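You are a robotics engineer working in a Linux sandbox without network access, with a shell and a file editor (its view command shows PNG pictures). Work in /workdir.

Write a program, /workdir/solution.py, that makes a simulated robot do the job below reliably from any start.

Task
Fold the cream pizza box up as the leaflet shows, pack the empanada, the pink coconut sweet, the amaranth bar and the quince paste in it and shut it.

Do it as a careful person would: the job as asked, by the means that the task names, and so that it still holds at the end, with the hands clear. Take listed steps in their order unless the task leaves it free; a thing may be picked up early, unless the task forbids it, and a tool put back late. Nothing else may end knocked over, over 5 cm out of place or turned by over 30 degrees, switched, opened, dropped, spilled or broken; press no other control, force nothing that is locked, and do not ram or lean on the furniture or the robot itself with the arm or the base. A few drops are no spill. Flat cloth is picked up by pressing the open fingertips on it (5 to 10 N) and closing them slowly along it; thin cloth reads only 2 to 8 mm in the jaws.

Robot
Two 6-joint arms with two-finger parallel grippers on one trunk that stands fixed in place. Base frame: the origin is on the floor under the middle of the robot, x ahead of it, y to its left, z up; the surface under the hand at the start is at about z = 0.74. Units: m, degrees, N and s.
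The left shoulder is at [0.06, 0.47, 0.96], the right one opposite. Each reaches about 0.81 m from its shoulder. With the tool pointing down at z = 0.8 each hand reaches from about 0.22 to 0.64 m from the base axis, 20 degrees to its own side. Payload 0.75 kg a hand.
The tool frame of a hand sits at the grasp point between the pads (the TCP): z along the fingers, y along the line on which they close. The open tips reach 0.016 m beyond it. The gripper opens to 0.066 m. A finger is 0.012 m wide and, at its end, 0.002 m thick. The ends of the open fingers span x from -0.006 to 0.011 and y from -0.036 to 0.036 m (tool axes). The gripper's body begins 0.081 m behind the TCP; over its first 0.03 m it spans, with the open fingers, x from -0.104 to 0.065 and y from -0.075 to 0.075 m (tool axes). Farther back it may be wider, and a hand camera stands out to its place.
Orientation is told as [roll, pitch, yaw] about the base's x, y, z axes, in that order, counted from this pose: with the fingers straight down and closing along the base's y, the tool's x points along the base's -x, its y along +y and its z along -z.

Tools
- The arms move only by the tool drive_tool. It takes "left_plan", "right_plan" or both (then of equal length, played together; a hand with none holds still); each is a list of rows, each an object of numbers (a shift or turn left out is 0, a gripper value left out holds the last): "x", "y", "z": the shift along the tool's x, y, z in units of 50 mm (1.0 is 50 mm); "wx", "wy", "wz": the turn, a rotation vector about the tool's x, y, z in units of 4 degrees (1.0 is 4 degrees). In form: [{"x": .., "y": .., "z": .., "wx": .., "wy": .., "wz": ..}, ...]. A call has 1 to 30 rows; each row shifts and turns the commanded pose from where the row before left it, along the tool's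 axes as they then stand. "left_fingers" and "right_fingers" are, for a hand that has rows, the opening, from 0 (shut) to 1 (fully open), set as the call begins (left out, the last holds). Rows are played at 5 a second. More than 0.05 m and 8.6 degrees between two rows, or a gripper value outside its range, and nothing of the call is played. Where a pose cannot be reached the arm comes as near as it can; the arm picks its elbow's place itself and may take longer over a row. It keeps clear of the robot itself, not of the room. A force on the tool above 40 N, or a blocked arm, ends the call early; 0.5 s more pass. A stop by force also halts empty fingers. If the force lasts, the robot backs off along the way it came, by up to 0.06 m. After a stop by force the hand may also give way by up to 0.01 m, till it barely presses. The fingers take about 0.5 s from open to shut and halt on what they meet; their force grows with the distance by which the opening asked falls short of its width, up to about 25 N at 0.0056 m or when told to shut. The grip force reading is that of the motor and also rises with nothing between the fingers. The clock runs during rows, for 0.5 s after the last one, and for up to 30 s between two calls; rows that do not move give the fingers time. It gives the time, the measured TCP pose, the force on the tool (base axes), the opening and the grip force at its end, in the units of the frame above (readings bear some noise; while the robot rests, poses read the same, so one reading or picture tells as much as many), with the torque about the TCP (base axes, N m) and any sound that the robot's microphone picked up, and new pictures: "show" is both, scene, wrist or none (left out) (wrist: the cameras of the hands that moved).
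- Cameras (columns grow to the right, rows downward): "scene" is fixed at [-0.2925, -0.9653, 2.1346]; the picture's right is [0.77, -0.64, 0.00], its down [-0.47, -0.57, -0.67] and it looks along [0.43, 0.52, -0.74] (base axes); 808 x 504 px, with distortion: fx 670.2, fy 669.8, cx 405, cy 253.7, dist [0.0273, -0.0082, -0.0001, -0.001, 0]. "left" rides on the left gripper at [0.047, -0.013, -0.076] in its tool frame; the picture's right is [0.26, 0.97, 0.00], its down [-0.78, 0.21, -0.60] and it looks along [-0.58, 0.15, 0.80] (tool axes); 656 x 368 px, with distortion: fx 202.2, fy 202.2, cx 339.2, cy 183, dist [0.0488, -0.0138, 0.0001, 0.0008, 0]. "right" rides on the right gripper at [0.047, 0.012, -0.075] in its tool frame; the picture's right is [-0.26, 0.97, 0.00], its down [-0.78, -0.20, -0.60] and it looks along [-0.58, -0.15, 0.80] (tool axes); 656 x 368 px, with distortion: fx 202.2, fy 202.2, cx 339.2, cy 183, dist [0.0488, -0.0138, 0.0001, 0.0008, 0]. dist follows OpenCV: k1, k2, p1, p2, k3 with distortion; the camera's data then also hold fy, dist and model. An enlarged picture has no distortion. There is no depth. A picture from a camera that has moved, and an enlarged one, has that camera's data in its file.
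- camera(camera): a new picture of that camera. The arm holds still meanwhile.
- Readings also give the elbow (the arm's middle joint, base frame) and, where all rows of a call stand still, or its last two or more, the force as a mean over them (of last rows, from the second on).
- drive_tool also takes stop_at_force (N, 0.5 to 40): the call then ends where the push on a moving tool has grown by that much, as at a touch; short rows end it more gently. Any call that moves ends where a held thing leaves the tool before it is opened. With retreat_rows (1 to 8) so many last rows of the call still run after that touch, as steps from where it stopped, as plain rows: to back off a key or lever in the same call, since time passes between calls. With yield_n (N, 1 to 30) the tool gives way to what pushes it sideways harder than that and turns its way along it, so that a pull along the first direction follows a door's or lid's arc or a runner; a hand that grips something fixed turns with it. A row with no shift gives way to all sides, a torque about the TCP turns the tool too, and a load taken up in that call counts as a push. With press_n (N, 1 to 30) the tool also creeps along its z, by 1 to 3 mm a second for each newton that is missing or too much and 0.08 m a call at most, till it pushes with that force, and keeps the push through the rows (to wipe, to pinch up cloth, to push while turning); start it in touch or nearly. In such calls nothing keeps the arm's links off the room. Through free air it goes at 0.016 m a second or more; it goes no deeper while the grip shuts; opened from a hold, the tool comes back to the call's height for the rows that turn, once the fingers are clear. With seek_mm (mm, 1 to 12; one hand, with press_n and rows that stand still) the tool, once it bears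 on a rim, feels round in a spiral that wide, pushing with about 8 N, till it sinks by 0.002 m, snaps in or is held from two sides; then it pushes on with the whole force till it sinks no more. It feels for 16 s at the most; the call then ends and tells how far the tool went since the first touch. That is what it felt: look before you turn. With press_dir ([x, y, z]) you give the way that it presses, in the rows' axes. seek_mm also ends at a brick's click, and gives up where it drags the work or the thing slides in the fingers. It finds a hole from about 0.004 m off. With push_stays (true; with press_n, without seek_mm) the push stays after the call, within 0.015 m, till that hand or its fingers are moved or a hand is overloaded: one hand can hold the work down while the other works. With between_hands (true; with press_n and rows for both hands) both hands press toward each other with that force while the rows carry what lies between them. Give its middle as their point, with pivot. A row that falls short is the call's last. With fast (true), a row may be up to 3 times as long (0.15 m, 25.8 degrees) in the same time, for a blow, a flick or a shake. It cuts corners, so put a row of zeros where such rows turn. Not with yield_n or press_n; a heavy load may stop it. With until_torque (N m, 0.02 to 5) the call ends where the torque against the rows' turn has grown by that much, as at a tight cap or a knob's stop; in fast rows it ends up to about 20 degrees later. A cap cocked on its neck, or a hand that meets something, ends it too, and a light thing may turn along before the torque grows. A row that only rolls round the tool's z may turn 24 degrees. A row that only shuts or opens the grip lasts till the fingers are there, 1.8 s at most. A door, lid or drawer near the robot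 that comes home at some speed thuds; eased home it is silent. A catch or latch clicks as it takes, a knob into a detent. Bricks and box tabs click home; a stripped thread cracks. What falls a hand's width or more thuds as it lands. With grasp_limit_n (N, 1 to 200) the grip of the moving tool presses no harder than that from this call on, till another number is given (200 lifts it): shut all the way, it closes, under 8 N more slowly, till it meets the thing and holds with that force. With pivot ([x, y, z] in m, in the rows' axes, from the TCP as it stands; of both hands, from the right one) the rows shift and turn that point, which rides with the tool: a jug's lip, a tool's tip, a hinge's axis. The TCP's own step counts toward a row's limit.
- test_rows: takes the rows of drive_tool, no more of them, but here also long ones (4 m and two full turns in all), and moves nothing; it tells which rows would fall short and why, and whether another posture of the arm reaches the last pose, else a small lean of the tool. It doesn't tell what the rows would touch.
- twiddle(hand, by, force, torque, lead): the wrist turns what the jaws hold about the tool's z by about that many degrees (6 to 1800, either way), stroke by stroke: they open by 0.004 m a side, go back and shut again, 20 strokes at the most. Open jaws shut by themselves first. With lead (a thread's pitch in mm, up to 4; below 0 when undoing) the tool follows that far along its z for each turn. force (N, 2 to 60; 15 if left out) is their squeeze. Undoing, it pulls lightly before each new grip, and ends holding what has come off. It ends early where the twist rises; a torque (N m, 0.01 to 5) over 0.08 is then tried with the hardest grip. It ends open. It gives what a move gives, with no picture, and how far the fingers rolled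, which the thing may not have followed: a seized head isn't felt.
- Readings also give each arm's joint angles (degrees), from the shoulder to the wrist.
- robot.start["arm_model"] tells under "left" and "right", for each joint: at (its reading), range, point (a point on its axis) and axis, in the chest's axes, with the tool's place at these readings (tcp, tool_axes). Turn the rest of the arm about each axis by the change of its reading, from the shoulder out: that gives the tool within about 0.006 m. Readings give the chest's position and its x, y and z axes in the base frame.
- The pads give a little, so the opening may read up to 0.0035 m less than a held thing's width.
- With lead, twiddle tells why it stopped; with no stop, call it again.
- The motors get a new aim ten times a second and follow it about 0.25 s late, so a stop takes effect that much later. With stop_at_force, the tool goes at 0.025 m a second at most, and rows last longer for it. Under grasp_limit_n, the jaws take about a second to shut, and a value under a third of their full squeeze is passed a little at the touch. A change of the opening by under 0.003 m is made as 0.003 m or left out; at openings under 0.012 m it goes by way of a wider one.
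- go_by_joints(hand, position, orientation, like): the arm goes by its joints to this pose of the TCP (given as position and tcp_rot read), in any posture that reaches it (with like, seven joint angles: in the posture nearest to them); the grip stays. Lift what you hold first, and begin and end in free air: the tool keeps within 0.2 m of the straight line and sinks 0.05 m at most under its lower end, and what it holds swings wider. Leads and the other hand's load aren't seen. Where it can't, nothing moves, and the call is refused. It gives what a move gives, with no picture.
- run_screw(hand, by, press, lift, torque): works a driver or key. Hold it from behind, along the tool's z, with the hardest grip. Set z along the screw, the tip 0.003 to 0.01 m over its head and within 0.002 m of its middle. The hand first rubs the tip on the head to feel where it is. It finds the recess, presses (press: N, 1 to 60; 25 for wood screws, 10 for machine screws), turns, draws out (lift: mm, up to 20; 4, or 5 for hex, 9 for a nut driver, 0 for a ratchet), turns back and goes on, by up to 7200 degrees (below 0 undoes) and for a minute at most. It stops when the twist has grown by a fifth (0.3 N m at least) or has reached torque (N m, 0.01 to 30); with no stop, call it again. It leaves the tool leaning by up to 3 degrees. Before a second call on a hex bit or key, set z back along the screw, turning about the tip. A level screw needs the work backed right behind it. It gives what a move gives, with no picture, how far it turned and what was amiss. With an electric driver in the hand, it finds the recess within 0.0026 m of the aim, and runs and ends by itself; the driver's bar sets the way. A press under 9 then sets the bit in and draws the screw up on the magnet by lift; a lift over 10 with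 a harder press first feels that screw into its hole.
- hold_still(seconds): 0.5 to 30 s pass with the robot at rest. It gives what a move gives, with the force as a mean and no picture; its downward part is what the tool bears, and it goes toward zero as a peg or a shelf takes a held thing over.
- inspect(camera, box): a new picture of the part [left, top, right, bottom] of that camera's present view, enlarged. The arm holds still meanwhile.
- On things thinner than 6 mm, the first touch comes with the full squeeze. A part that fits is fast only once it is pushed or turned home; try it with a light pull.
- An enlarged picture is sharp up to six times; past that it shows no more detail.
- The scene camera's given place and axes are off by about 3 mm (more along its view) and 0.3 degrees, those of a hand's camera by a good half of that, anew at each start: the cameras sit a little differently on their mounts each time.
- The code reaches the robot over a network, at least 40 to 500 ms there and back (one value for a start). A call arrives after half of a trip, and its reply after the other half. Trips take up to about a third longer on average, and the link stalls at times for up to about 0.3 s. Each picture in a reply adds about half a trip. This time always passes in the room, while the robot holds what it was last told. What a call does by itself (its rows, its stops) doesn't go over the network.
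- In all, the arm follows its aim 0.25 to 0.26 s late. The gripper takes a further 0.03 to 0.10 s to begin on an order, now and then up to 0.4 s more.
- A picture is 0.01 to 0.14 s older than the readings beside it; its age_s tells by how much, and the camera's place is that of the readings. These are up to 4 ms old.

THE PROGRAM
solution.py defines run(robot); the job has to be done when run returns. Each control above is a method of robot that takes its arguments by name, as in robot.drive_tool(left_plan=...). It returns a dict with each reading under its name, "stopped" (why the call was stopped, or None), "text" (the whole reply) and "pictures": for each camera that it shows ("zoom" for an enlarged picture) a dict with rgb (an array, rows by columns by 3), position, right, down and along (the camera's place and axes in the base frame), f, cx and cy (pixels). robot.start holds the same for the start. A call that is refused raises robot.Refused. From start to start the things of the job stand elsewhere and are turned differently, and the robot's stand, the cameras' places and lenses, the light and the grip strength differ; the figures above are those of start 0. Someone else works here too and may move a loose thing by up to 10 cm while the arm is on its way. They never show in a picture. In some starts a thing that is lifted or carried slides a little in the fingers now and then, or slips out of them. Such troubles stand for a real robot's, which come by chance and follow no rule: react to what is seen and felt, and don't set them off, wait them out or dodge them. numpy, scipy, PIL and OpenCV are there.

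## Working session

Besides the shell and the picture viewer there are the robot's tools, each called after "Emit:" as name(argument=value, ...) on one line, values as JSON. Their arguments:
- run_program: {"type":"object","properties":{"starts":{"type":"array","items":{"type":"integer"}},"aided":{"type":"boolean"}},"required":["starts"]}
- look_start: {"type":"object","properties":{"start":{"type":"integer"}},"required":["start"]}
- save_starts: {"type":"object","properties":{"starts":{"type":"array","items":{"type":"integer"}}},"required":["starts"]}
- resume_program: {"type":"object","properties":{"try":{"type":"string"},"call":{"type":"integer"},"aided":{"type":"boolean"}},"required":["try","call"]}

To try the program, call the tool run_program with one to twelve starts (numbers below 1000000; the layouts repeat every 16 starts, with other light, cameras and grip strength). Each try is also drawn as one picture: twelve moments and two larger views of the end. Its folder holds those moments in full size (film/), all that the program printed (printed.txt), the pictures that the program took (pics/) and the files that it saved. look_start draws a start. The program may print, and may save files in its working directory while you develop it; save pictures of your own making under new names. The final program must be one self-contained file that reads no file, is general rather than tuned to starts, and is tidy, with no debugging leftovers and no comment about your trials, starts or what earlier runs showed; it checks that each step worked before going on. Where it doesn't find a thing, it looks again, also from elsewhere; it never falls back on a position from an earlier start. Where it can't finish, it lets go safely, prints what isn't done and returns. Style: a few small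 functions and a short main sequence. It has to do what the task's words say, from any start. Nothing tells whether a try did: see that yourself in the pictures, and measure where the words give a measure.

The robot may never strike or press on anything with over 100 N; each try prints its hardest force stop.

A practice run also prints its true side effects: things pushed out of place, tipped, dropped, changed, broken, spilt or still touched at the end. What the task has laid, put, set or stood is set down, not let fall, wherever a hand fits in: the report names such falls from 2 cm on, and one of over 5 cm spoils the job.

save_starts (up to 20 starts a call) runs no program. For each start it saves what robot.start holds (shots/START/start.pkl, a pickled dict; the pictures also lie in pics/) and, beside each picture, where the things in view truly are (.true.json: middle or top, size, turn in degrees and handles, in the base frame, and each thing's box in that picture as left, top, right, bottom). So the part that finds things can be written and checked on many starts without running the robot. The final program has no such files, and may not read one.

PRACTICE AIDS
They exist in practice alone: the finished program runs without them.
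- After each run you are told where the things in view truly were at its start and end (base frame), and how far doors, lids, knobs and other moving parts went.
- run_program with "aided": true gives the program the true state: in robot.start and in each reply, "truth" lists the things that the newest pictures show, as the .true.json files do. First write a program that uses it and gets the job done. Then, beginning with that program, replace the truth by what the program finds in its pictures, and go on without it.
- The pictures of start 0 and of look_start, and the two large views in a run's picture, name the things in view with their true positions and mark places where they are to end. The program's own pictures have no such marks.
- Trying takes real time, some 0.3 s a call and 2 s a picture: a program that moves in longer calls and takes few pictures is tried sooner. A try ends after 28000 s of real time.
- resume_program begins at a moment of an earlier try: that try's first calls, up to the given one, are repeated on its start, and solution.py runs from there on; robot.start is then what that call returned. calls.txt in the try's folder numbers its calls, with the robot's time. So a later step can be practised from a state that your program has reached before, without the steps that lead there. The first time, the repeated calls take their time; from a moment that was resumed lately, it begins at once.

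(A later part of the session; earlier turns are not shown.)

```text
truly, at the start (base frame, m): cream pizza box middle [0.465, 0.104, 0.741], turned 1.0 degrees; empanada middle [0.337, -0.304, 0.759], turned -177.0 degrees; cream pizza box inside top [0.465, 0.106, 0.743], turned 1.0 degrees; pink coconut sweet middle [0.326, -0.218, 0.759], turned 93.0 degrees; amaranth bar middle [0.429, -0.213, 0.758], turned 179.0 degrees; quince paste middle [0.44, -0.296, 0.758], turned -173.0 degrees; cream pizza box left side middle [0.359, 0.102, 0.741], turned to 0.0 degrees (shut 90.0, open 0.0); cream pizza box left front ear middle [0.362, -0.011, 0.741], turned to -0.0 degrees (shut 90.0, open 0.0); cream pizza box front wall middle [0.468, -0.007, 0.741], turned to -0.0 degrees (shut 90.0, open 0.0); cream pizza box wall top middle [0.469, -0.035, 0.741], turned to -0.0 degrees (shut 90.0, open 0.0); cream pizza box left back ear middle [0.356, 0.212, 0.741], turned to 0.0 degrees (shut 90.0, open 0.0); cream pizza box inner wall middle [0.469, -0.062, 0.741], turned to 0.0 degrees (shut 90.0, open 0.0); cream pizza box back wall middle [0.462, 0.216, 0.741], turned to -0.0 degrees (shut 90.0, open 0.0); cream pizza box right side middle [0.571, 0.107, 0.741], turned to 0.0 degrees (shut 90.0, open 0.0); sweets board middle [0.383, -0.257, 0.744], turned 93.0 degrees; cream pizza box right front ear middle [0.574, -0.005, 0.741], turned to -0.0 degrees (shut 90.0, open 0.0)
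truly, at the end (base frame, m): cream pizza box inside top [0.393, -0.052, 0.743], turned 3.0 degrees; cream pizza box wall top middle [0.397, -0.137, 0.791], turned to 85.8 degrees (shut 90.0, open 0.0); sweets board middle [0.384, -0.256, 0.744], turned 93.0 degrees; cream pizza box front wall middle [0.397, -0.14, 0.766], turned to 89.4 degrees (shut 90.0, open 0.0); cream pizza box inner wall middle [0.397, -0.133, 0.767], turned to 93.4 degrees (shut 90.0, open 0.0); cream pizza box lid flap middle [0.397, -0.128, 0.768], turned to 86.5 degrees (shut 90.0, open 0.0); cream pizza box left lid wing middle [0.316, -0.053, 0.77], turned to 92.3 degrees (shut 90.0, open 0.0); cream pizza box left side middle [0.311, -0.058, 0.766], turned to 89.4 degrees (shut 90.0, open 0.0); cream pizza box lid middle [0.392, -0.046, 0.789], turned to 93.3 degrees (shut 90.0, open 0.0); cream pizza box right lid wing middle [0.468, -0.045, 0.77], turned to 93.8 degrees (shut 90.0, open 0.0); cream pizza box right side middle [0.475, -0.049, 0.766], turned to 89.3 degrees (shut 90.0, open 0.0); cream pizza box back wall middle [0.388, 0.034, 0.766], turned to 87.5 degrees (shut 90.0, open 0.0)
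truly, parts that move: cream pizza box left side turns from 90 (shut) to 0 (open) degrees: 0 at the start, 0 to 140.8 on the way, 89.4 at the end; cream pizza box left front ear turns from 90 (shut) to 0 (open) degrees: -0 at the start, -24.2 to 138.5 on the way, 89.6 at the end; cream pizza box front wall turns from 90 (shut) to 0 (open) degrees: -0 at the start, -0.1 to 90.6 on the way, 89.4 at the end; cream pizza box wall top turns from 90 (shut) to 0 (open) degrees: -0 at the start, -0 to 87.5 on the way, 85.8 at the end; cream pizza box left back ear turns from 90 (shut) to 0 (open) degrees: 0 at the start, -13 to 152.1 on the way, 89.4 at the end; cream pizza box inner wall turns from 90 (shut) to 0 (open) degrees: 0 at the start, -0.1 to 148.2 on the way, 93.4 at the end; cream pizza box back wall turns from 90 (shut) to 0 (open) degrees: -0 at the start, -0.1 to 90.5 on the way, 87.5 at the end; cream pizza box right side turns from 90 (shut) to 0 (open) degrees: 0 at the start, 0 to 141.6 on the way, 89.3 at the end
The box is folded, packed and shut.

start 280: the program ran to its end; ended at 1600 s after 822 calls; force stops 0; side effects: none; picture: runs/108_start280/film.png
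truly, at the start (base frame, m): cream pizza box middle [0.471, 0.051, 0.741], turned 9.0 degrees; empanada middle [0.388, -0.271, 0.759], turned 93.0 degrees; cream pizza box inside top [0.471, 0.053, 0.743], turned 9.0 degrees; pink coconut sweet middle [0.474, -0.259, 0.759], turned 3.0 degrees; amaranth bar middle [0.48, -0.362, 0.758], turned 89.0 degrees; quince paste middle [0.396, -0.374, 0.758], turned 97.0 degrees; cream pizza box left side middle [0.366, 0.034, 0.741], turned to -0.0 degrees (shut 90.0, open 0.0); cream pizza box left front ear middle [0.384, -0.077, 0.741], turned to -0.0 degrees (shut 90.0, open 0.0); cream pizza box left back ear middle [0.349, 0.144, 0.741], turned to 0.0 degrees (shut 90.0, open 0.0); sweets board middle [0.435, -0.316, 0.744], turned 3.0 degrees; cream pizza box front wall middle [0.488, -0.059, 0.741], turned to -0.0 degrees (shut 90.0, open 0.0); cream pizza box wall top middle [0.493, -0.086, 0.741], turned to -0.0 degrees (shut 90.0, open 0.0); cream pizza box back wall middle [0.453, 0.161, 0.741], turned to -0.0 degrees (shut 90.0, open 0.0); cream pizza box inner wall middle [0.497, -0.114, 0.741], turned to 0.0 degrees (shut 90.0, open 0.0); cream pizza box left lid wing middle [0.341, 0.254, 0.741], turned to 0.0 degrees (shut 90.0, open 0.0); cream pizza box right side middle [0.576, 0.068, 0.741], turned to -0.0 degrees (shut 90.0, open 0.0)
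truly, at the end (base frame, m): cream pizza box inside top [0.4, -0.048, 0.743], turned 3.0 degrees; cream pizza box wall top middle [0.404, -0.133, 0.791], turned to 87.1 degrees (shut 90.0, open 0.0); cream pizza box front wall middle [0.405, -0.136, 0.766], turned to 89.4 degrees (shut 90.0, open 0.0); cream pizza box lid flap middle [0.404, -0.125, 0.771], turned to 87.3 degrees (shut 90.0, open 0.0); sweets board middle [0.436, -0.316, 0.744], turned 3.0 degrees; cream pizza box left lid wing middle [0.324, -0.049, 0.772], turned to 92.6 degrees (shut 90.0, open 0.0); cream pizza box lid middle [0.4, -0.043, 0.791], turned to 92.3 degrees (shut 90.0, open 0.0); cream pizza box left side middle [0.319, -0.053, 0.766], turned to 89.5 degrees (shut 90.0, open 0.0); cream pizza box right lid wing middle [0.476, -0.042, 0.772], turned to 93.4 degrees (shut 90.0, open 0.0); cream pizza box right side middle [0.482, -0.046, 0.766], turned to 89.3 degrees (shut 90.0, open 0.0); cream pizza box back wall middle [0.397, 0.038, 0.766], turned to 87.4 degrees (shut 90.0, open 0.0)
truly, parts that move: cream pizza box left side turns from 90 (shut) to 0 (open) degrees: -0 at the start, -0 to 140.2 on the way, 89.5 at the end; cream pizza box left front ear turns from 90 (shut) to 0 (open) degrees: -0 at the start, -24.9 to 134.7 on the way, 89.6 at the end; cream pizza box left back ear turns from 90 (shut) to 0 (open) degrees: 0 at the start, -11.8 to 153.7 on the way, 89.4 at the end; cream pizza box front wall turns from 90 (shut) to 0 (open) degrees: -0 at the start, -0.1 to 90.6 on the way, 89.4 at the end; cream pizza box wall top turns from 90 (shut) to 0 (open) degrees: -0 at the start, -0 to 88.9 on the way, 87.1 at the end; cream pizza box back wall turns from 90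 (shut) to 0 (open) degrees: -0 at the start, -0.2 to 90.5 on the way, 87.4 at the end; cream pizza box inner wall turns from 90 (shut) to 0 (open) degrees: 0 at the start, 0 to 144 on the way, 92 at the end; cream pizza box left lid wing turns from 90 (shut) to 0 (open) degrees: 0 at the start, 0 to 156.8 on the way, 92.6 at the end
The box is folded, packed and shut.

start 281: the program ran to its end; ended at 1571 s after 876 calls; force stops 0; side effects: none; picture: runs/108_start281/film.png
truly, at the start (base frame, m): cream pizza box middle [0.399, 0.026, 0.741], turned -8.0 degrees; empanada middle [0.413, -0.248, 0.759], turned 102.0 degrees; cream pizza box inside top [0.399, 0.028, 0.743], turned -8.0 degrees; pink coconut sweet middle [0.496, -0.224, 0.759], turned 12.0 degrees; amaranth bar middle [0.517, -0.325, 0.758], turned 98.0 degrees; quince paste middle [0.436, -0.348, 0.758], turned 106.0 degrees; sweets board middle [0.466, -0.286, 0.744], turned 12.0 degrees; cream pizza box left side middle [0.294, 0.042, 0.741], turned to 0.0 degrees (shut 90.0, open 0.0); cream pizza box inner wall middle [0.375, -0.139, 0.741], turned to 0.0 degrees (shut 90.0, open 0.0); cream pizza box left front ear middle [0.278, -0.07, 0.741], turned to -0.0 degrees (shut 90.0, open 0.0); cream pizza box wall top middle [0.379, -0.112, 0.741], turned to -0.0 degrees (shut 90.0, open 0.0); cream pizza box left back ear middle [0.31, 0.151, 0.741], turned to 0.0 degrees (shut 90.0, open 0.0); cream pizza box right front ear middle [0.487, -0.101, 0.741], turned to -0.0 degrees (shut 90.0, open 0.0); cream pizza box front wall middle [0.383, -0.084, 0.741], turned to -0.0 degrees (shut 90.0, open 0.0); cream pizza box back wall middle [0.415, 0.136, 0.741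], turned to -0.0 degrees (shut 90.0, open 0.0); cream pizza box right side middle [0.504, 0.011, 0.741], turned to 0.0 degrees (shut 90.0, open 0.0)
truly, at the end (base frame, m): cream pizza box inside top [0.396, -0.046, 0.743], turned 1.0 degrees; cream pizza box wall top middle [0.398, -0.131, 0.791], turned to 85.5 degrees (shut 90.0, open 0.0); cream pizza box front wall middle [0.398, -0.134, 0.766], turned to 89.4 degrees (shut 90.0, open 0.0); cream pizza box lid flap middle [0.398, -0.123, 0.77], turned to 87.0 degrees (shut 90.0, open 0.0); sweets board middle [0.466, -0.286, 0.744], turned 11.0 degrees; cream pizza box lid middle [0.396, -0.04, 0.79], turned to 92.7 degrees (shut 90.0, open 0.0); cream pizza box left lid wing middle [0.32, -0.045, 0.771], turned to 92.8 degrees (shut 90.0, open 0.0); cream pizza box left side middle [0.315, -0.049, 0.766], turned to 89.3 degrees (shut 90.0, open 0.0); cream pizza box right lid wing middle [0.472, -0.042, 0.771], turned to 93.5 degrees (shut 90.0, open 0.0); cream pizza box right side middle [0.478, -0.046, 0.766], turned to 89.2 degrees (shut 90.0, open 0.0); cream pizza box back wall middle [0.395, 0.04, 0.766], turned to 87.4 degrees (shut 90.0, open 0.0)
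truly, parts that move: cream pizza box left side turns from 90 (shut) to 0 (open) degrees: 0 at the start, 0 to 140.7 on the way, 89.3 at the end; cream pizza box inner wall turns from 90 (shut) to 0 (open) degrees: 0 at the start, 0 to 145.6 on the way, 93.6 at the end; cream pizza box left front ear turns from 90 (shut) to 0 (open) degrees: -0 at the start, -12.8 to 134.2 on the way, 89.6 at the end; cream pizza box wall top turns from 90 (shut) to 0 (open) degrees: -0 at the start, -0.1 to 87.1 on the way, 85.5 at the end; cream pizza box left back ear turns from 90 (shut) to 0 (open) degrees: 0 at the start, -12.8 to 152.1 on the way, 89.4 at the end; cream pizza box right front ear turns from 90 (shut) to 0 (open) degrees: -0 at the start, -21.9 to 134.5 on the way, 89.6 at the end; cream pizza box front wall turns from 90 (shut) to 0 (open) degrees: -0 at the start, -0.1 to 91 on the way, 89.4 at the end; cream pizza box back wall turns from 90 (shut) to 0 (open) degrees: -0 at the start, -0.1 to 90.5 on the way, 87.4 at the end
The box is folded, packed and shut.
```

```bash
cd /workdir && cat tmp/final.py && python3 tmp/final.py 108
```

```text
"""final.py RUN: the view into the box before the lid is swung, and the last view, for each start"""
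import sys,glob,cv2,numpy as np
ims=[]
for r in sorted(glob.glob('/workdir/runs/%s_start*'%sys.argv[1])):
    R=sorted(glob.glob(r+'/pics/*_right.png'),key=lambda f:int(f.split('/')[-1].split('_')[0]))
    a,b=(cv2.imread(f)[0:260,150:540] for f in (R[-5],R[-1]))
    im=cv2.resize(np.hstack([a,b]),None,fx=.66,fy=.66,interpolation=cv2.INTER_AREA); cv2.putText(im,r.split('start')[1],(4,16),0,.6,(0,255,255),2); ims.append(im)
while len(ims)%3: ims.append(0*ims[0])
cv2.imwrite('/workdir/tmp/final_%s.png'%sys.argv[1],np.vstack([np.hstack(ims[i:i+3]) for i in range(0,len(ims),3)]))
```

View /workdir/tmp/final_108.png

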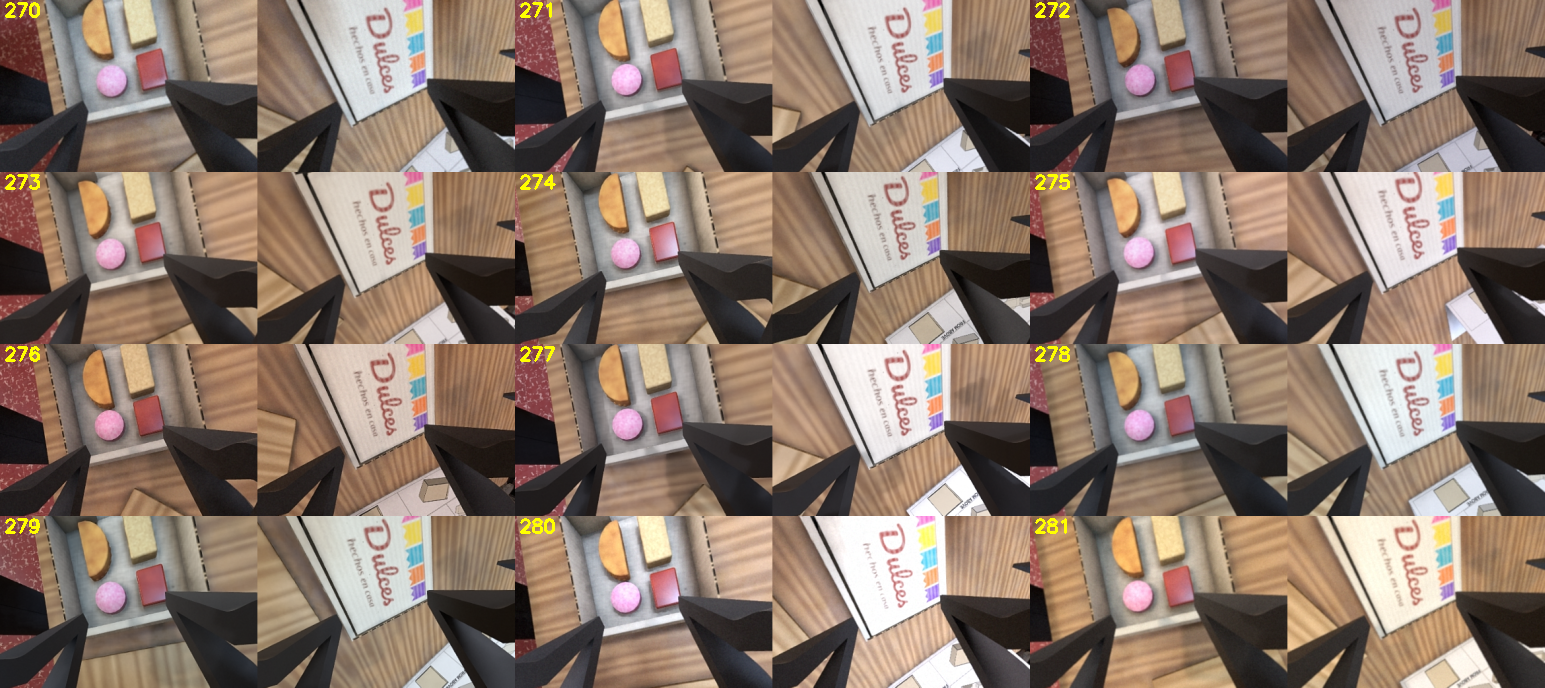

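View /workdir/runs/108_start274/film.png

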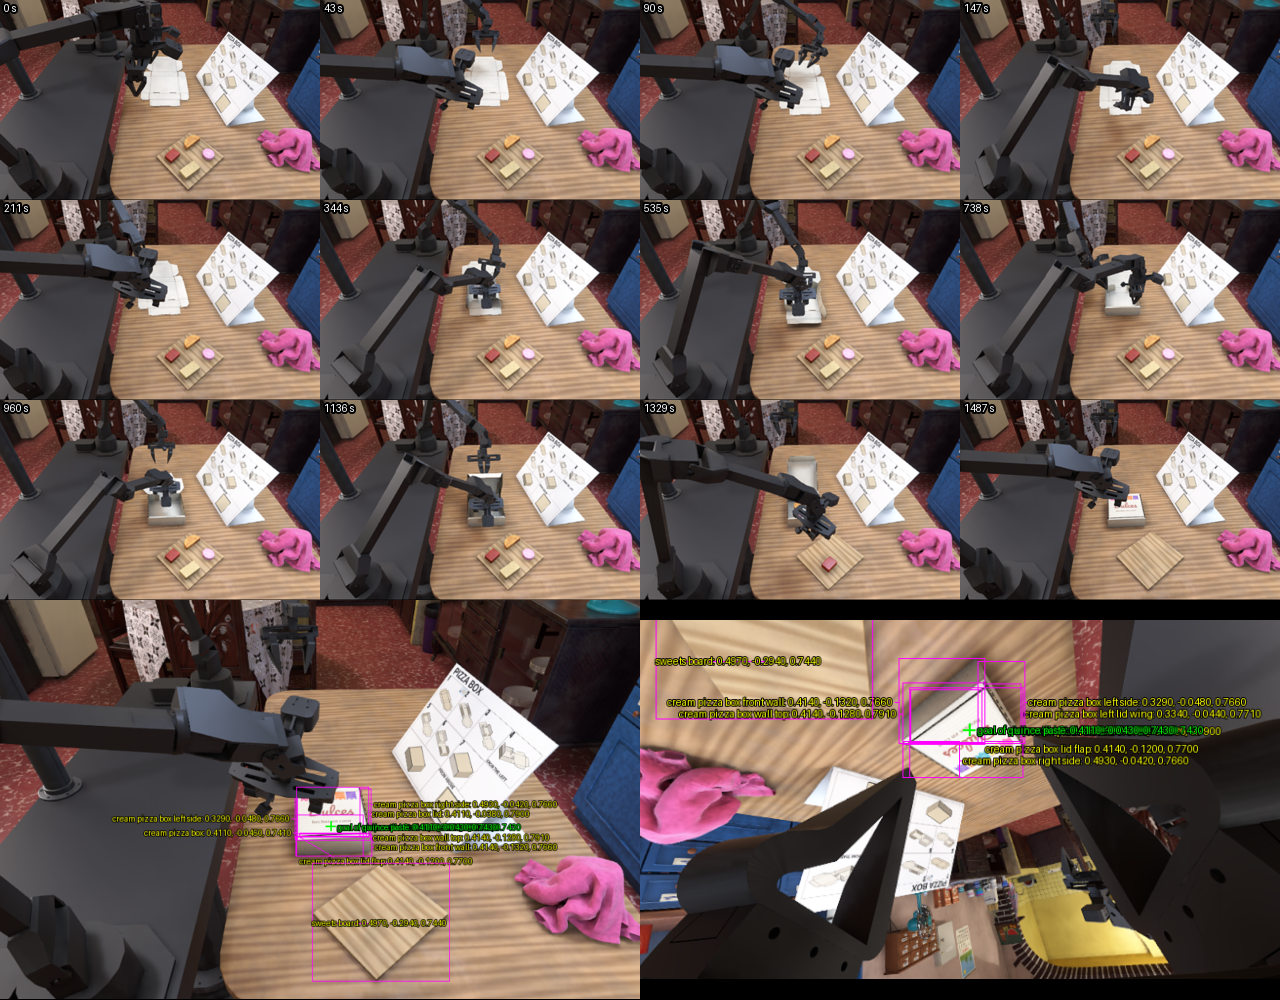

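```bash
cd /workdir && ls runs/108_start274 && grep -n -i "stop" runs/108_start274/calls.txt | cut -c1-300 | head; cat runs/108_start274/printed.txt; for r in runs/108_*; do echo $r $(grep -c -i "left the tool" $r/calls.txt) $(wc -l < $r/printed.txt); done; head -5 runs/108_start274/calls.txt | cut -c1-200
```

```text
calls.txt
film
film.png
pics
printed.txt
solution.py
fold_lid_panels: the left hand was stopped
The box is folded, packed and shut.
runs/108_start270 0 1
runs/108_start271 0 1
runs/108_start272 0 1
runs/108_start273 0 1
runs/108_start274 0 2
runs/108_start275 0 1
runs/108_start276 0 1
runs/108_start277 0 1
runs/108_start278 0 1
runs/108_start279 0 1
runs/108_start280 0 1
runs/108_start281 0 1
1 0.8 s go_by_joints
2 5.5 s drive_tool
3 6.3 s go_by_joints
4 11.8 s drive_tool
5 11.9 s camera
```

Emit:
run_program(starts=[282,283,284,285,298,299,300,301,290,291,292,293])

```text
start 282: the program ran to its end; ended at 1741 s after 893 calls; force stops 0; side effects: none; picture: runs/109_start282/film.png
truly, at the start (base frame, m): cream pizza box middle [0.517, 0.189, 0.741], turned -29.0 degrees; empanada middle [0.442, -0.297, 0.759], turned 152.0 degrees; cream pizza box inside top [0.518, 0.19, 0.743], turned -29.0 degrees; pink coconut sweet middle [0.477, -0.217, 0.759], turned 62.0 degrees; amaranth bar middle [0.568, -0.266, 0.758], turned 148.0 degrees; quince paste middle [0.534, -0.343, 0.758], turned 156.0 degrees; cream pizza box inner wall middle [0.437, 0.043, 0.741], turned to 0.0 degrees (shut 90.0, open 0.0); sweets board middle [0.505, -0.28, 0.744], turned 62.0 degrees; cream pizza box wall top middle [0.45, 0.067, 0.741], turned to -0.0 degrees (shut 90.0, open 0.0); cream pizza box left front ear middle [0.37, 0.141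, 0.741], turned to -0.0 degrees (shut 90.0, open 0.0); cream pizza box front wall middle [0.464, 0.091, 0.741], turned to -0.0 degrees (shut 90.0, open 0.0); cream pizza box right front ear middle [0.556, 0.039, 0.741], turned to -0.0 degrees (shut 90.0, open 0.0); cream pizza box left side middle [0.424, 0.24, 0.741], turned to 0.0 degrees (shut 90.0, open 0.0); cream pizza box right side middle [0.61, 0.138, 0.741], turned to 0.0 degrees (shut 90.0, open 0.0); cream pizza box left back ear middle [0.477, 0.337, 0.741], turned to 0.0 degrees (shut 90.0, open 0.0); cream pizza box back wall middle [0.571, 0.287, 0.741], turned to -0.0 degrees (shut 90.0, open 0.0)
truly, at the end (base frame, m): cream pizza box inside top [0.39, -0.052, 0.743], turned 0.0 degrees; cream pizza box wall top middle [0.391, -0.137, 0.791], turned to 88.7 degrees (shut 90.0, open 0.0); cream pizza box front wall middle [0.391, -0.14, 0.766], turned to 89.4 degrees (shut 90.0, open 0.0); cream pizza box lid flap middle [0.39, -0.129, 0.771], turned to 87.3 degrees (shut 90.0, open 0.0); cream pizza box lid middle [0.39, -0.046, 0.791], turned to 92.3 degrees (shut 90.0, open 0.0); cream pizza box left lid wing middle [0.314, -0.05, 0.772], turned to 93.0 degrees (shut 90.0, open 0.0); cream pizza box left side middle [0.308, -0.054, 0.766], turned to 89.4 degrees (shut 90.0, open 0.0); sweets board middle [0.506, -0.28, 0.744], turned 62.0 degrees; cream pizza box right lid wing middle [0.465, -0.049, 0.772], turned to 94.6 degrees (shut 90.0, open 0.0); cream pizza box right side middle [0.472, -0.053, 0.766], turned to 89.3 degrees (shut 90.0, open 0.0); cream pizza box back wall middle [0.389, 0.034, 0.766], turned to 87.4 degrees (shut 90.0, open 0.0)
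truly, parts that move: cream pizza box inner wall turns from 90 (shut) to 0 (open) degrees: 0 at the start, 0 to 148.7 on the way, 90.5 at the end; cream pizza box wall top turns from 90 (shut) to 0 (open) degrees: -0 at the start, -0 to 90.5 on the way, 88.7 at the end; cream pizza box left front ear turns from 90 (shut) to 0 (open) degrees: -0 at the start, -22.3 to 135.8 on the way, 89.6 at the end; cream pizza box front wall turns from 90 (shut) to 0 (open) degrees: -0 at the start, -0.1 to 90.6 on the way, 89.4 at the end; cream pizza box right front ear turns from 90 (shut) to 0 (open) degrees: -0 at the start, -25.1 to 138 on the way, 89.6 at the end; cream pizza box left side turns from 90 (shut) to 0 (open) degrees: 0 at the start, 0 to 140.3 on the way, 89.4 at the end; cream pizza box right side turns from 90 (shut) to 0 (open) degrees: 0 at the start, 0 to 140.3 on the way, 89.3 at the end; cream pizza box left back ear turns from 90 (shut) to 0 (open) degrees: 0 at the start, -11.9 to 153.7 on the way, 89.4 at the end
The box is folded, packed and shut.

start 283: the program ran to its end; ended at 1646 s after 1002 calls; force stops 0; side effects: sweet quince broken; picture: runs/109_start283/film.png
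truly, at the start (base frame, m): cream pizza box middle [0.382, 0.055, 0.741], turned 52.0 degrees; empanada middle [0.377, -0.336, 0.759], turned 178.0 degrees; cream pizza box inside top [0.381, 0.056, 0.743], turned 52.0 degrees; pink coconut sweet middle [0.374, -0.249, 0.759], turned 88.0 degrees; amaranth bar middle [0.477, -0.253, 0.758], turned 174.0 degrees; quince paste middle [0.48, -0.337, 0.758], turned -178.0 degrees; cream pizza box left side middle [0.316, -0.028, 0.741], turned to 0.0 degrees (shut 90.0, open 0.0); cream pizza box left back ear middle [0.23, 0.041, 0.741], turned to 0.0 degrees (shut 90.0, open 0.0); cream pizza box back wall middle [0.295, 0.124, 0.741], turned to -0.0 degrees (shut 90.0, open 0.0); cream pizza box left front ear middle [0.405, -0.098, 0.741], turned to -0.0 degrees (shut 90.0, open 0.0); cream pizza box front wall middle [0.469, -0.014, 0.741], turned to -0.0 degrees (shut 90.0, open 0.0); cream pizza box left lid wing middle [0.15, 0.117, 0.741], turned to 0.0 degrees (shut 90.0, open 0.0); sweets board middle [0.427, -0.293, 0.744], turned 88.0 degrees; cream pizza box wall top middle [0.491, -0.031, 0.741], turned to -0.0 degrees (shut 90.0, open 0.0); cream pizza box lid middle [0.212, 0.19, 0.741], turned to -0.0 degrees (shut 90.0, open 0.0); cream pizza box right side middle [0.448, 0.138, 0.741], turned to -0.0 degrees (shut 90.0, open 0.0)
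truly, at the end (base frame, m): cream pizza box inside top [0.386, -0.058, 0.743], turned 0.0 degrees; cream pizza box wall top middle [0.387, -0.143, 0.791], turned to 87.6 degrees (shut 90.0, open 0.0); cream pizza box front wall middle [0.387, -0.147, 0.766], turned to 89.4 degrees (shut 90.0, open 0.0); cream pizza box lid flap middle [0.387, -0.135, 0.768], turned to 86.4 degrees (shut 90.0, open 0.0); sweets board middle [0.428, -0.293, 0.744], turned 88.0 degrees; cream pizza box lid middle [0.386, -0.053, 0.789], turned to 93.3 degrees (shut 90.0, open 0.0); cream pizza box left lid wing middle [0.31, -0.056, 0.77], turned to 92.6 degrees (shut 90.0, open 0.0); cream pizza box left side middle [0.305, -0.06, 0.766], turned to 89.8 degrees (shut 90.0, open 0.0); cream pizza box right lid wing middle [0.461, -0.055, 0.77], turned to 94.9 degrees (shut 90.0, open 0.0); cream pizza box right side middle [0.468, -0.059, 0.766], turned to 89.3 degrees (shut 90.0, open 0.0); cream pizza box back wall middle [0.386, 0.028, 0.766], turned to 87.5 degrees (shut 90.0, open 0.0)
truly, parts that move: cream pizza box left side turns from 90 (shut) to 0 (open) degrees: 0 at the start, 0 to 140.2 on the way, 89.8 at the end; cream pizza box left back ear turns from 90 (shut) to 0 (open) degrees: 0 at the start, -11.8 to 152.1 on the way, 89.4 at the end; cream pizza box back wall turns from 90 (shut) to 0 (open) degrees: -0 at the start, -0.1 to 90.5 on the way, 87.5 at the end; cream pizza box left front ear turns from 90 (shut) to 0 (open) degrees: -0 at the start, -22.3 to 138.2 on the way, 89.6 at the end; cream pizza box front wall turns from 90 (shut) to 0 (open) degrees: -0 at the start, -0.1 to 91.1 on the way, 89.4 at the end; cream pizza box left lid wing turns from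 90 (shut) to 0 (open) degrees: 0 at the start, 0 to 156.9 on the way, 92.6 at the end; cream pizza box wall top turns from 90 (shut) to 0 (open) degrees: -0 at the start, -0 to 89.4 on the way, 87.6 at the end; cream pizza box lid turns from 90 (shut) to 0 (open) degrees: -0 at the start, -0.6 to 93.3 on the way, 93.3 at the end
The box is folded, packed and shut.

start 284: the program ran to its end; ended at 1530 s after 819 calls; force stops 0; side effects: none; picture: runs/109_start284/film.png
truly, at the start (base frame, m): cream pizza box middle [0.461, 0.041, 0.741], turned -8.0 degrees; empanada middle [0.463, -0.394, 0.759], turned -104.0 degrees; cream pizza box inside top [0.461, 0.043, 0.743], turned -8.0 degrees; pink coconut sweet middle [0.377, -0.381, 0.759], turned 166.0 degrees; amaranth bar middle [0.401, -0.281, 0.758], turned -108.0 degrees; quince paste middle [0.484, -0.294, 0.758], turned -100.0 degrees; sweets board middle [0.431, -0.337, 0.744], turned 166.0 degrees; cream pizza box inner wall middle [0.438, -0.124, 0.741], turned to 0.0 degrees (shut 90.0, open 0.0); cream pizza box left front ear middle [0.341, -0.056, 0.741], turned to -0.0 degrees (shut 90.0, open 0.0); cream pizza box left side middle [0.355, 0.055, 0.741], turned to 0.0 degrees (shut 90.0, open 0.0); cream pizza box wall top middle [0.442, -0.097, 0.741], turned to -0.0 degrees (shut 90.0, open 0.0); cream pizza box front wall middle [0.446, -0.069, 0.741], turned to -0.0 degrees (shut 90.0, open 0.0); cream pizza box left back ear middle [0.37, 0.165, 0.741], turned to 0.0 degrees (shut 90.0, open 0.0); cream pizza box right front ear middle [0.551, -0.084, 0.741], turned to -0.0 degrees (shut 90.0, open 0.0); cream pizza box back wall middle [0.475, 0.151,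 0.741], turned to -0.0 degrees (shut 90.0, open 0.0); cream pizza box right side middle [0.566, 0.027, 0.741], turned to 0.0 degrees (shut 90.0, open 0.0)
truly, at the end (base frame, m): cream pizza box inside top [0.385, -0.059, 0.743], turned -2.0 degrees; cream pizza box wall top middle [0.382, -0.145, 0.791], turned to 87.4 degrees (shut 90.0, open 0.0); cream pizza box front wall middle [0.382, -0.148, 0.766], turned to 89.4 degrees (shut 90.0, open 0.0); cream pizza box inner wall middle [0.382, -0.141, 0.767], turned to 91.8 degrees (shut 90.0, open 0.0); cream pizza box lid flap middle [0.383, -0.136, 0.768], turned to 86.4 degrees (shut 90.0, open 0.0); sweets board middle [0.432, -0.337, 0.744], turned 166.0 degrees; cream pizza box lid middle [0.385, -0.054, 0.789], turned to 93.3 degrees (shut 90.0, open 0.0); cream pizza box left lid wing middle [0.309, -0.055, 0.77], turned to 92.5 degrees (shut 90.0, open 0.0); cream pizza box left side middle [0.303, -0.059, 0.766], turned to 89.6 degrees (shut 90.0, open 0.0); cream pizza box right lid wing middle [0.461, -0.059, 0.77], turned to 93.9 degrees (shut 90.0, open 0.0); cream pizza box right side middle [0.467, -0.063, 0.766], turned to 89.4 degrees (shut 90.0, open 0.0); cream pizza box back wall middle [0.387, 0.027, 0.766], turned to 87.5 degrees (shut 90.0, open 0.0)
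truly, parts that move: cream pizza box inner wall turns from 90 (shut) to 0 (open) degrees: 0 at the start, 0 to 150.5 on the way, 91.8 at the end; cream pizza box left front ear turns from 90 (shut) to 0 (open) degrees: -0 at the start, -28 to 138.4 on the way, 89.6 at the end; cream pizza box left side turns from 90 (shut) to 0 (open) degrees: 0 at the start, 0 to 139.9 on the way, 89.6 at the end; cream pizza box wall top turns from 90 (shut) to 0 (open) degrees: -0 at the start, -0 to 89.3 on the way, 87.4 at the end; cream pizza box front wall turns from 90 (shut) to 0 (open) degrees: -0 at the start, -0.1 to 91.1 on the way, 89.4 at the end; cream pizza box left back ear turns from 90 (shut) to 0 (open) degrees: 0 at the start, -11.1 to 154.8 on the way, 89.4 at the end; cream pizza box right front ear turns from 90 (shut) to 0 (open) degrees: -0 at the start, -25.2 to 137.6 on the way, 89.6 at the end; cream pizza box back wall turns from 90 (shut) to 0 (open) degrees: -0 at the start, -0.1 to 90.5 on the way, 87.5 at the end
The box is folded, packed and shut.

start 285: the program ran to its end; ended at 1684 s after 974 calls; force stops 0; side effects: none; picture: runs/109_start285/film.png
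truly, at the start (base frame, m): cream pizza box middle [0.435, 0.091, 0.741], turned 31.0 degrees; empanada middle [0.476, -0.284, 0.759], turned 117.0 degrees; cream pizza box inside top [0.434, 0.093, 0.743], turned 31.0 degrees; pink coconut sweet middle [0.549, -0.238, 0.759], turned 27.0 degrees; amaranth bar middle [0.597, -0.33, 0.758], turned 113.0 degrees; quince paste middle [0.525, -0.374, 0.758], turned 121.0 degrees; cream pizza box left side middle [0.344, 0.037, 0.741], turned to 0.0 degrees (shut 90.0, open 0.0); cream pizza box left front ear middle [0.402, -0.06, 0.741], turned to -0.0 degrees (shut 90.0, open 0.0); cream pizza box left back ear middle [0.287, 0.132, 0.741], turned to 0.0 degrees (shut 90.0, open 0.0); cream pizza box front wall middle [0.492, -0.004, 0.741], turned to -0.0 degrees (shut 90.0, open 0.0); cream pizza box wall top middle [0.506, -0.028, 0.741], turned to -0.0 degrees (shut 90.0, open 0.0); cream pizza box back wall middle [0.378, 0.187, 0.741], turned to -0.0 degrees (shut 90.0, open 0.0); cream pizza box inner wall middle [0.52, -0.052, 0.741], turned to 0.0 degrees (shut 90.0, open 0.0); cream pizza box right side middle [0.526, 0.146, 0.741], turned to -0.0 degrees (shut 90.0, open 0.0); sweets board middle [0.537, -0.306, 0.744], turned 27.0 degrees; cream pizza box right front ear middle [0.584, 0.049, 0.741], turned to -0.0 degrees (shut 90.0, open 0.0)
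truly, at the end (base frame, m): cream pizza box inside top [0.394, -0.06, 0.743], turned 1.0 degrees; cream pizza box wall top middle [0.395, -0.145, 0.791], turned to 84.5 degrees (shut 90.0, open 0.0); cream pizza box front wall middle [0.395, -0.148, 0.766], turned to 89.4 degrees (shut 90.0, open 0.0); cream pizza box lid flap middle [0.395, -0.137, 0.769], turned to 86.9 degrees (shut 90.0, open 0.0); cream pizza box left lid wing middle [0.317, -0.058, 0.771], turned to 92.2 degrees (shut 90.0, open 0.0); cream pizza box left side middle [0.312, -0.062, 0.766], turned to 89.3 degrees (shut 90.0, open 0.0); cream pizza box lid middle [0.394, -0.054, 0.79], turned to 92.8 degrees (shut 90.0, open 0.0); sweets board middle [0.538, -0.306, 0.744], turned 27.0 degrees; cream pizza box right lid wing middle [0.469, -0.057, 0.771], turned to 95.4 degrees (shut 90.0, open 0.0); cream pizza box right side middle [0.476, -0.061, 0.766], turned to 89.3 degrees (shut 90.0, open 0.0); cream pizza box back wall middle [0.393, 0.026, 0.766], turned to 87.6 degrees (shut 90.0, open 0.0)
truly, parts that move: cream pizza box left side turns from 90 (shut) to 0 (open) degrees: 0 at the start, 0 to 139.2 on the way, 89.3 at the end; cream pizza box left front ear turns from 90 (shut) to 0 (open) degrees: -0 at the start, -27.4 to 138.2 on the way, 89.6 at the end; cream pizza box left back ear turns from 90 (shut) to 0 (open) degrees: 0 at the start, -9.7 to 152.7 on the way, 89.7 at the end; cream pizza box front wall turns from 90 (shut) to 0 (open) degrees: -0 at the start, -0.1 to 90.6 on the way, 89.4 at the end; cream pizza box wall top turns from 90 (shut) to 0 (open) degrees: -0 at the start, -0 to 86.3 on the way, 84.5 at the end; cream pizza box back wall turns from 90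 (shut) to 0 (open) degrees: -0 at the start, -0.1 to 90.5 on the way, 87.6 at the end; cream pizza box inner wall turns from 90 (shut) to 0 (open) degrees: 0 at the start, 0 to 148.8 on the way, 94.6 at the end; cream pizza box right side turns from 90 (shut) to 0 (open) degrees: -0 at the start, -0 to 141.1 on the way, 89.3 at the end
The box is folded, packed and shut.

start 298: the program ran to its end; ended at 1471 s after 836 calls; force stops 0; side effects: none; picture: runs/109_start298/film.png
truly, at the start (base frame, m): cream pizza box middle [0.517, 0.189, 0.741], turned -29.0 degrees; empanada middle [0.442, -0.297, 0.759], turned 152.0 degrees; cream pizza box inside top [0.518, 0.19, 0.743], turned -29.0 degrees; pink coconut sweet middle [0.477, -0.217, 0.759], turned 62.0 degrees; amaranth bar middle [0.568, -0.266, 0.758], turned 148.0 degrees; quince paste middle [0.534, -0.343, 0.758], turned 156.0 degrees; sweets board middle [0.505, -0.28, 0.744], turned 62.0 degrees; cream pizza box left front ear middle [0.37, 0.141, 0.741], turned to -0.0 degrees (shut 90.0, open 0.0); cream pizza box inner wall middle [0.437, 0.043, 0.741], turned to 0.0 degrees (shut 90.0, open 0.0); cream pizza box wall top middle [0.45, 0.067, 0.741], turned to -0.0 degrees (shut 90.0, open 0.0); cream pizza box front wall middle [0.464, 0.091, 0.741], turned to -0.0 degrees (shut 90.0, open 0.0); cream pizza box left side middle [0.424, 0.24, 0.741], turned to 0.0 degrees (shut 90.0, open 0.0); cream pizza box right front ear middle [0.556, 0.039, 0.741], turned to -0.0 degrees (shut 90.0, open 0.0)
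truly, at the end (base frame, m): cream pizza box inside top [0.395, -0.052, 0.743], turned 0.0 degrees; cream pizza box wall top middle [0.395, -0.137, 0.791], turned to 88.0 degrees (shut 90.0, open 0.0); cream pizza box front wall middle [0.395, -0.141, 0.766], turned to 89.4 degrees (shut 90.0, open 0.0); cream pizza box lid flap middle [0.395, -0.129, 0.772], turned to 87.4 degrees (shut 90.0, open 0.0); cream pizza box inner wall middle [0.395, -0.133, 0.767], turned to 91.2 degrees (shut 90.0, open 0.0); cream pizza box lid middle [0.395, -0.047, 0.791], turned to 92.2 degrees (shut 90.0, open 0.0); cream pizza box left lid wing middle [0.319, -0.05, 0.772], turned to 93.5 degrees (shut 90.0, open 0.0); cream pizza box left side middle [0.314, -0.054, 0.766], turned to 90.2 degrees (shut 90.0, open 0.0); sweets board middle [0.506, -0.28, 0.744], turned 62.0 degrees; cream pizza box right lid wing middle [0.47, -0.05, 0.772], turned to 96.7 degrees (shut 90.0, open 0.0); cream pizza box right side middle [0.477, -0.054, 0.766], turned to 89.2 degrees (shut 90.0, open 0.0); cream pizza box back wall middle [0.395, 0.034, 0.766], turned to 87.4 degrees (shut 90.0, open 0.0)
truly, parts that move: cream pizza box left front ear turns from 90 (shut) to 0 (open) degrees: -0 at the start, -26.6 to 137.9 on the way, 89.6 at the end; cream pizza box inner wall turns from 90 (shut) to 0 (open) degrees: 0 at the start, 0 to 149 on the way, 91.2 at the end; cream pizza box wall top turns from 90 (shut) to 0 (open) degrees: -0 at the start, -0 to 89.8 on the way, 88 at the end; cream pizza box front wall turns from 90 (shut) to 0 (open) degrees: -0 at the start, -0.1 to 90.9 on the way, 89.4 at the end; cream pizza box left side turns from 90 (shut) to 0 (open) degrees: 0 at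 the start, 0 to 141 on the way, 90.2 at the end; cream pizza box right front ear turns from 90 (shut) to 0 (open) degrees: -0 at the start, -26.8 to 140.7 on the way, 89.6 at the end; cream pizza box right side turns from 90 (shut) to 0 (open) degrees: 0 at the start, 0 to 141.9 on the way, 89.2 at the end; cream pizza box back wall turns from 90 (shut) to 0 (open) degrees: -0 at the start, -0.1 to 90.5 on the way, 87.4 at the end
The box is folded, packed and shut.

start 299: the program ran to its end; ended at 1821 s after 1128 calls; force stops 0; side effects: none; picture: runs/109_start299/film.png
truly, at the start (base frame, m): cream pizza box middle [0.382, 0.055, 0.741], turned 52.0 degrees; empanada middle [0.377, -0.336, 0.759], turned 178.0 degrees; cream pizza box inside top [0.381, 0.056, 0.743], turned 52.0 degrees; pink coconut sweet middle [0.374, -0.249, 0.759], turned 88.0 degrees; amaranth bar middle [0.477, -0.253, 0.758], turned 174.0 degrees; quince paste middle [0.48, -0.337, 0.758], turned -178.0 degrees; sweets board middle [0.427, -0.293, 0.744], turned 88.0 degrees; cream pizza box left side middle [0.316, -0.028, 0.741], turned to 0.0 degrees (shut 90.0, open 0.0); cream pizza box left back ear middle [0.23, 0.041, 0.741], turned to 0.0 degrees (shut 90.0, open 0.0); cream pizza box back wall middle [0.295, 0.124, 0.741], turned to -0.0 degrees (shut 90.0, open 0.0); cream pizza box left front ear middle [0.405, -0.098, 0.741], turned to -0.0 degrees (shut 90.0, open 0.0); cream pizza box front wall middle [0.469, -0.014, 0.741], turned to -0.0 degrees (shut 90.0, open 0.0); cream pizza box left lid wing middle [0.15, 0.117, 0.741], turned to 0.0 degrees (shut 90.0, open 0.0); cream pizza box wall top middle [0.491, -0.031, 0.741],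 turned to -0.0 degrees (shut 90.0, open 0.0); cream pizza box lid middle [0.212, 0.19, 0.741], turned to -0.0 degrees (shut 90.0, open 0.0); cream pizza box right side middle [0.448, 0.138, 0.741], turned to -0.0 degrees (shut 90.0, open 0.0)
truly, at the end (base frame, m): cream pizza box inside top [0.39, -0.06, 0.743], turned 1.0 degrees; cream pizza box wall top middle [0.392, -0.146, 0.791], turned to 86.1 degrees (shut 90.0, open 0.0); cream pizza box front wall middle [0.392, -0.149, 0.766], turned to 89.4 degrees (shut 90.0, open 0.0); cream pizza box lid flap middle [0.392, -0.137, 0.77], turned to 87.0 degrees (shut 90.0, open 0.0); cream pizza box inner wall middle [0.392, -0.142, 0.767], turned to 93.0 degrees (shut 90.0, open 0.0); sweets board middle [0.428, -0.293, 0.744], turned 88.0 degrees; cream pizza box left lid wing middle [0.314, -0.06, 0.771], turned to 92.1 degrees (shut 90.0, open 0.0); cream pizza box lid middle [0.39, -0.055, 0.79], turned to 92.6 degrees (shut 90.0, open 0.0); cream pizza box left side middle [0.309, -0.064, 0.766], turned to 89.3 degrees (shut 90.0, open 0.0); cream pizza box right lid wing middle [0.466, -0.056, 0.771], turned to 93.9 degrees (shut 90.0, open 0.0); cream pizza box right side middle [0.472, -0.06, 0.766], turned to 89.2 degrees (shut 90.0, open 0.0); cream pizza box back wall middle [0.388, 0.026, 0.766], turned to 87.4 degrees (shut 90.0, open 0.0)
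truly, parts that move: cream pizza box left side turns from 90 (shut) to 0 (open) degrees: 0 at the start, 0 to 139.4 on the way, 89.3 at the end; cream pizza box left back ear turns from 90 (shut) to 0 (open) degrees: 0 at the start, -10.2 to 152.6 on the way, 89.4 at the end; cream pizza box back wall turns from 90 (shut) to 0 (open) degrees: -0 at the start, -0.1 to 90.5 on the way, 87.4 at the end; cream pizza box left front ear turns from 90 (shut) to 0 (open) degrees: -0 at the start, -21 to 137.9 on the way, 89.6 at the end; cream pizza box front wall turns from 90 (shut) to 0 (open) degrees: -0 at the start, -0.1 to 91.3 on the way, 89.4 at the end; cream pizza box left lid wing turns from 90 (shut) to 0 (open) degrees: 0 at the start, 0 to 156.1 on the way, 92.1 at the end; cream pizza box wall top turns from 90 (shut) to 0 (open) degrees: -0 at the start, -0.2 to 87.9 on the way, 86.1 at the end; cream pizza box lid turns from 90 (shut) to 0 (open) degrees: -0 at the start, -0.6 to 92.6 on the way, 92.6 at the end
fold_front_ears: the inner wall does not stay folded
The box is folded, packed and shut.

start 300: the program ran to its end; ended at 1585 s after 923 calls; force stops 0; side effects: none; picture: runs/109_start300/film.png
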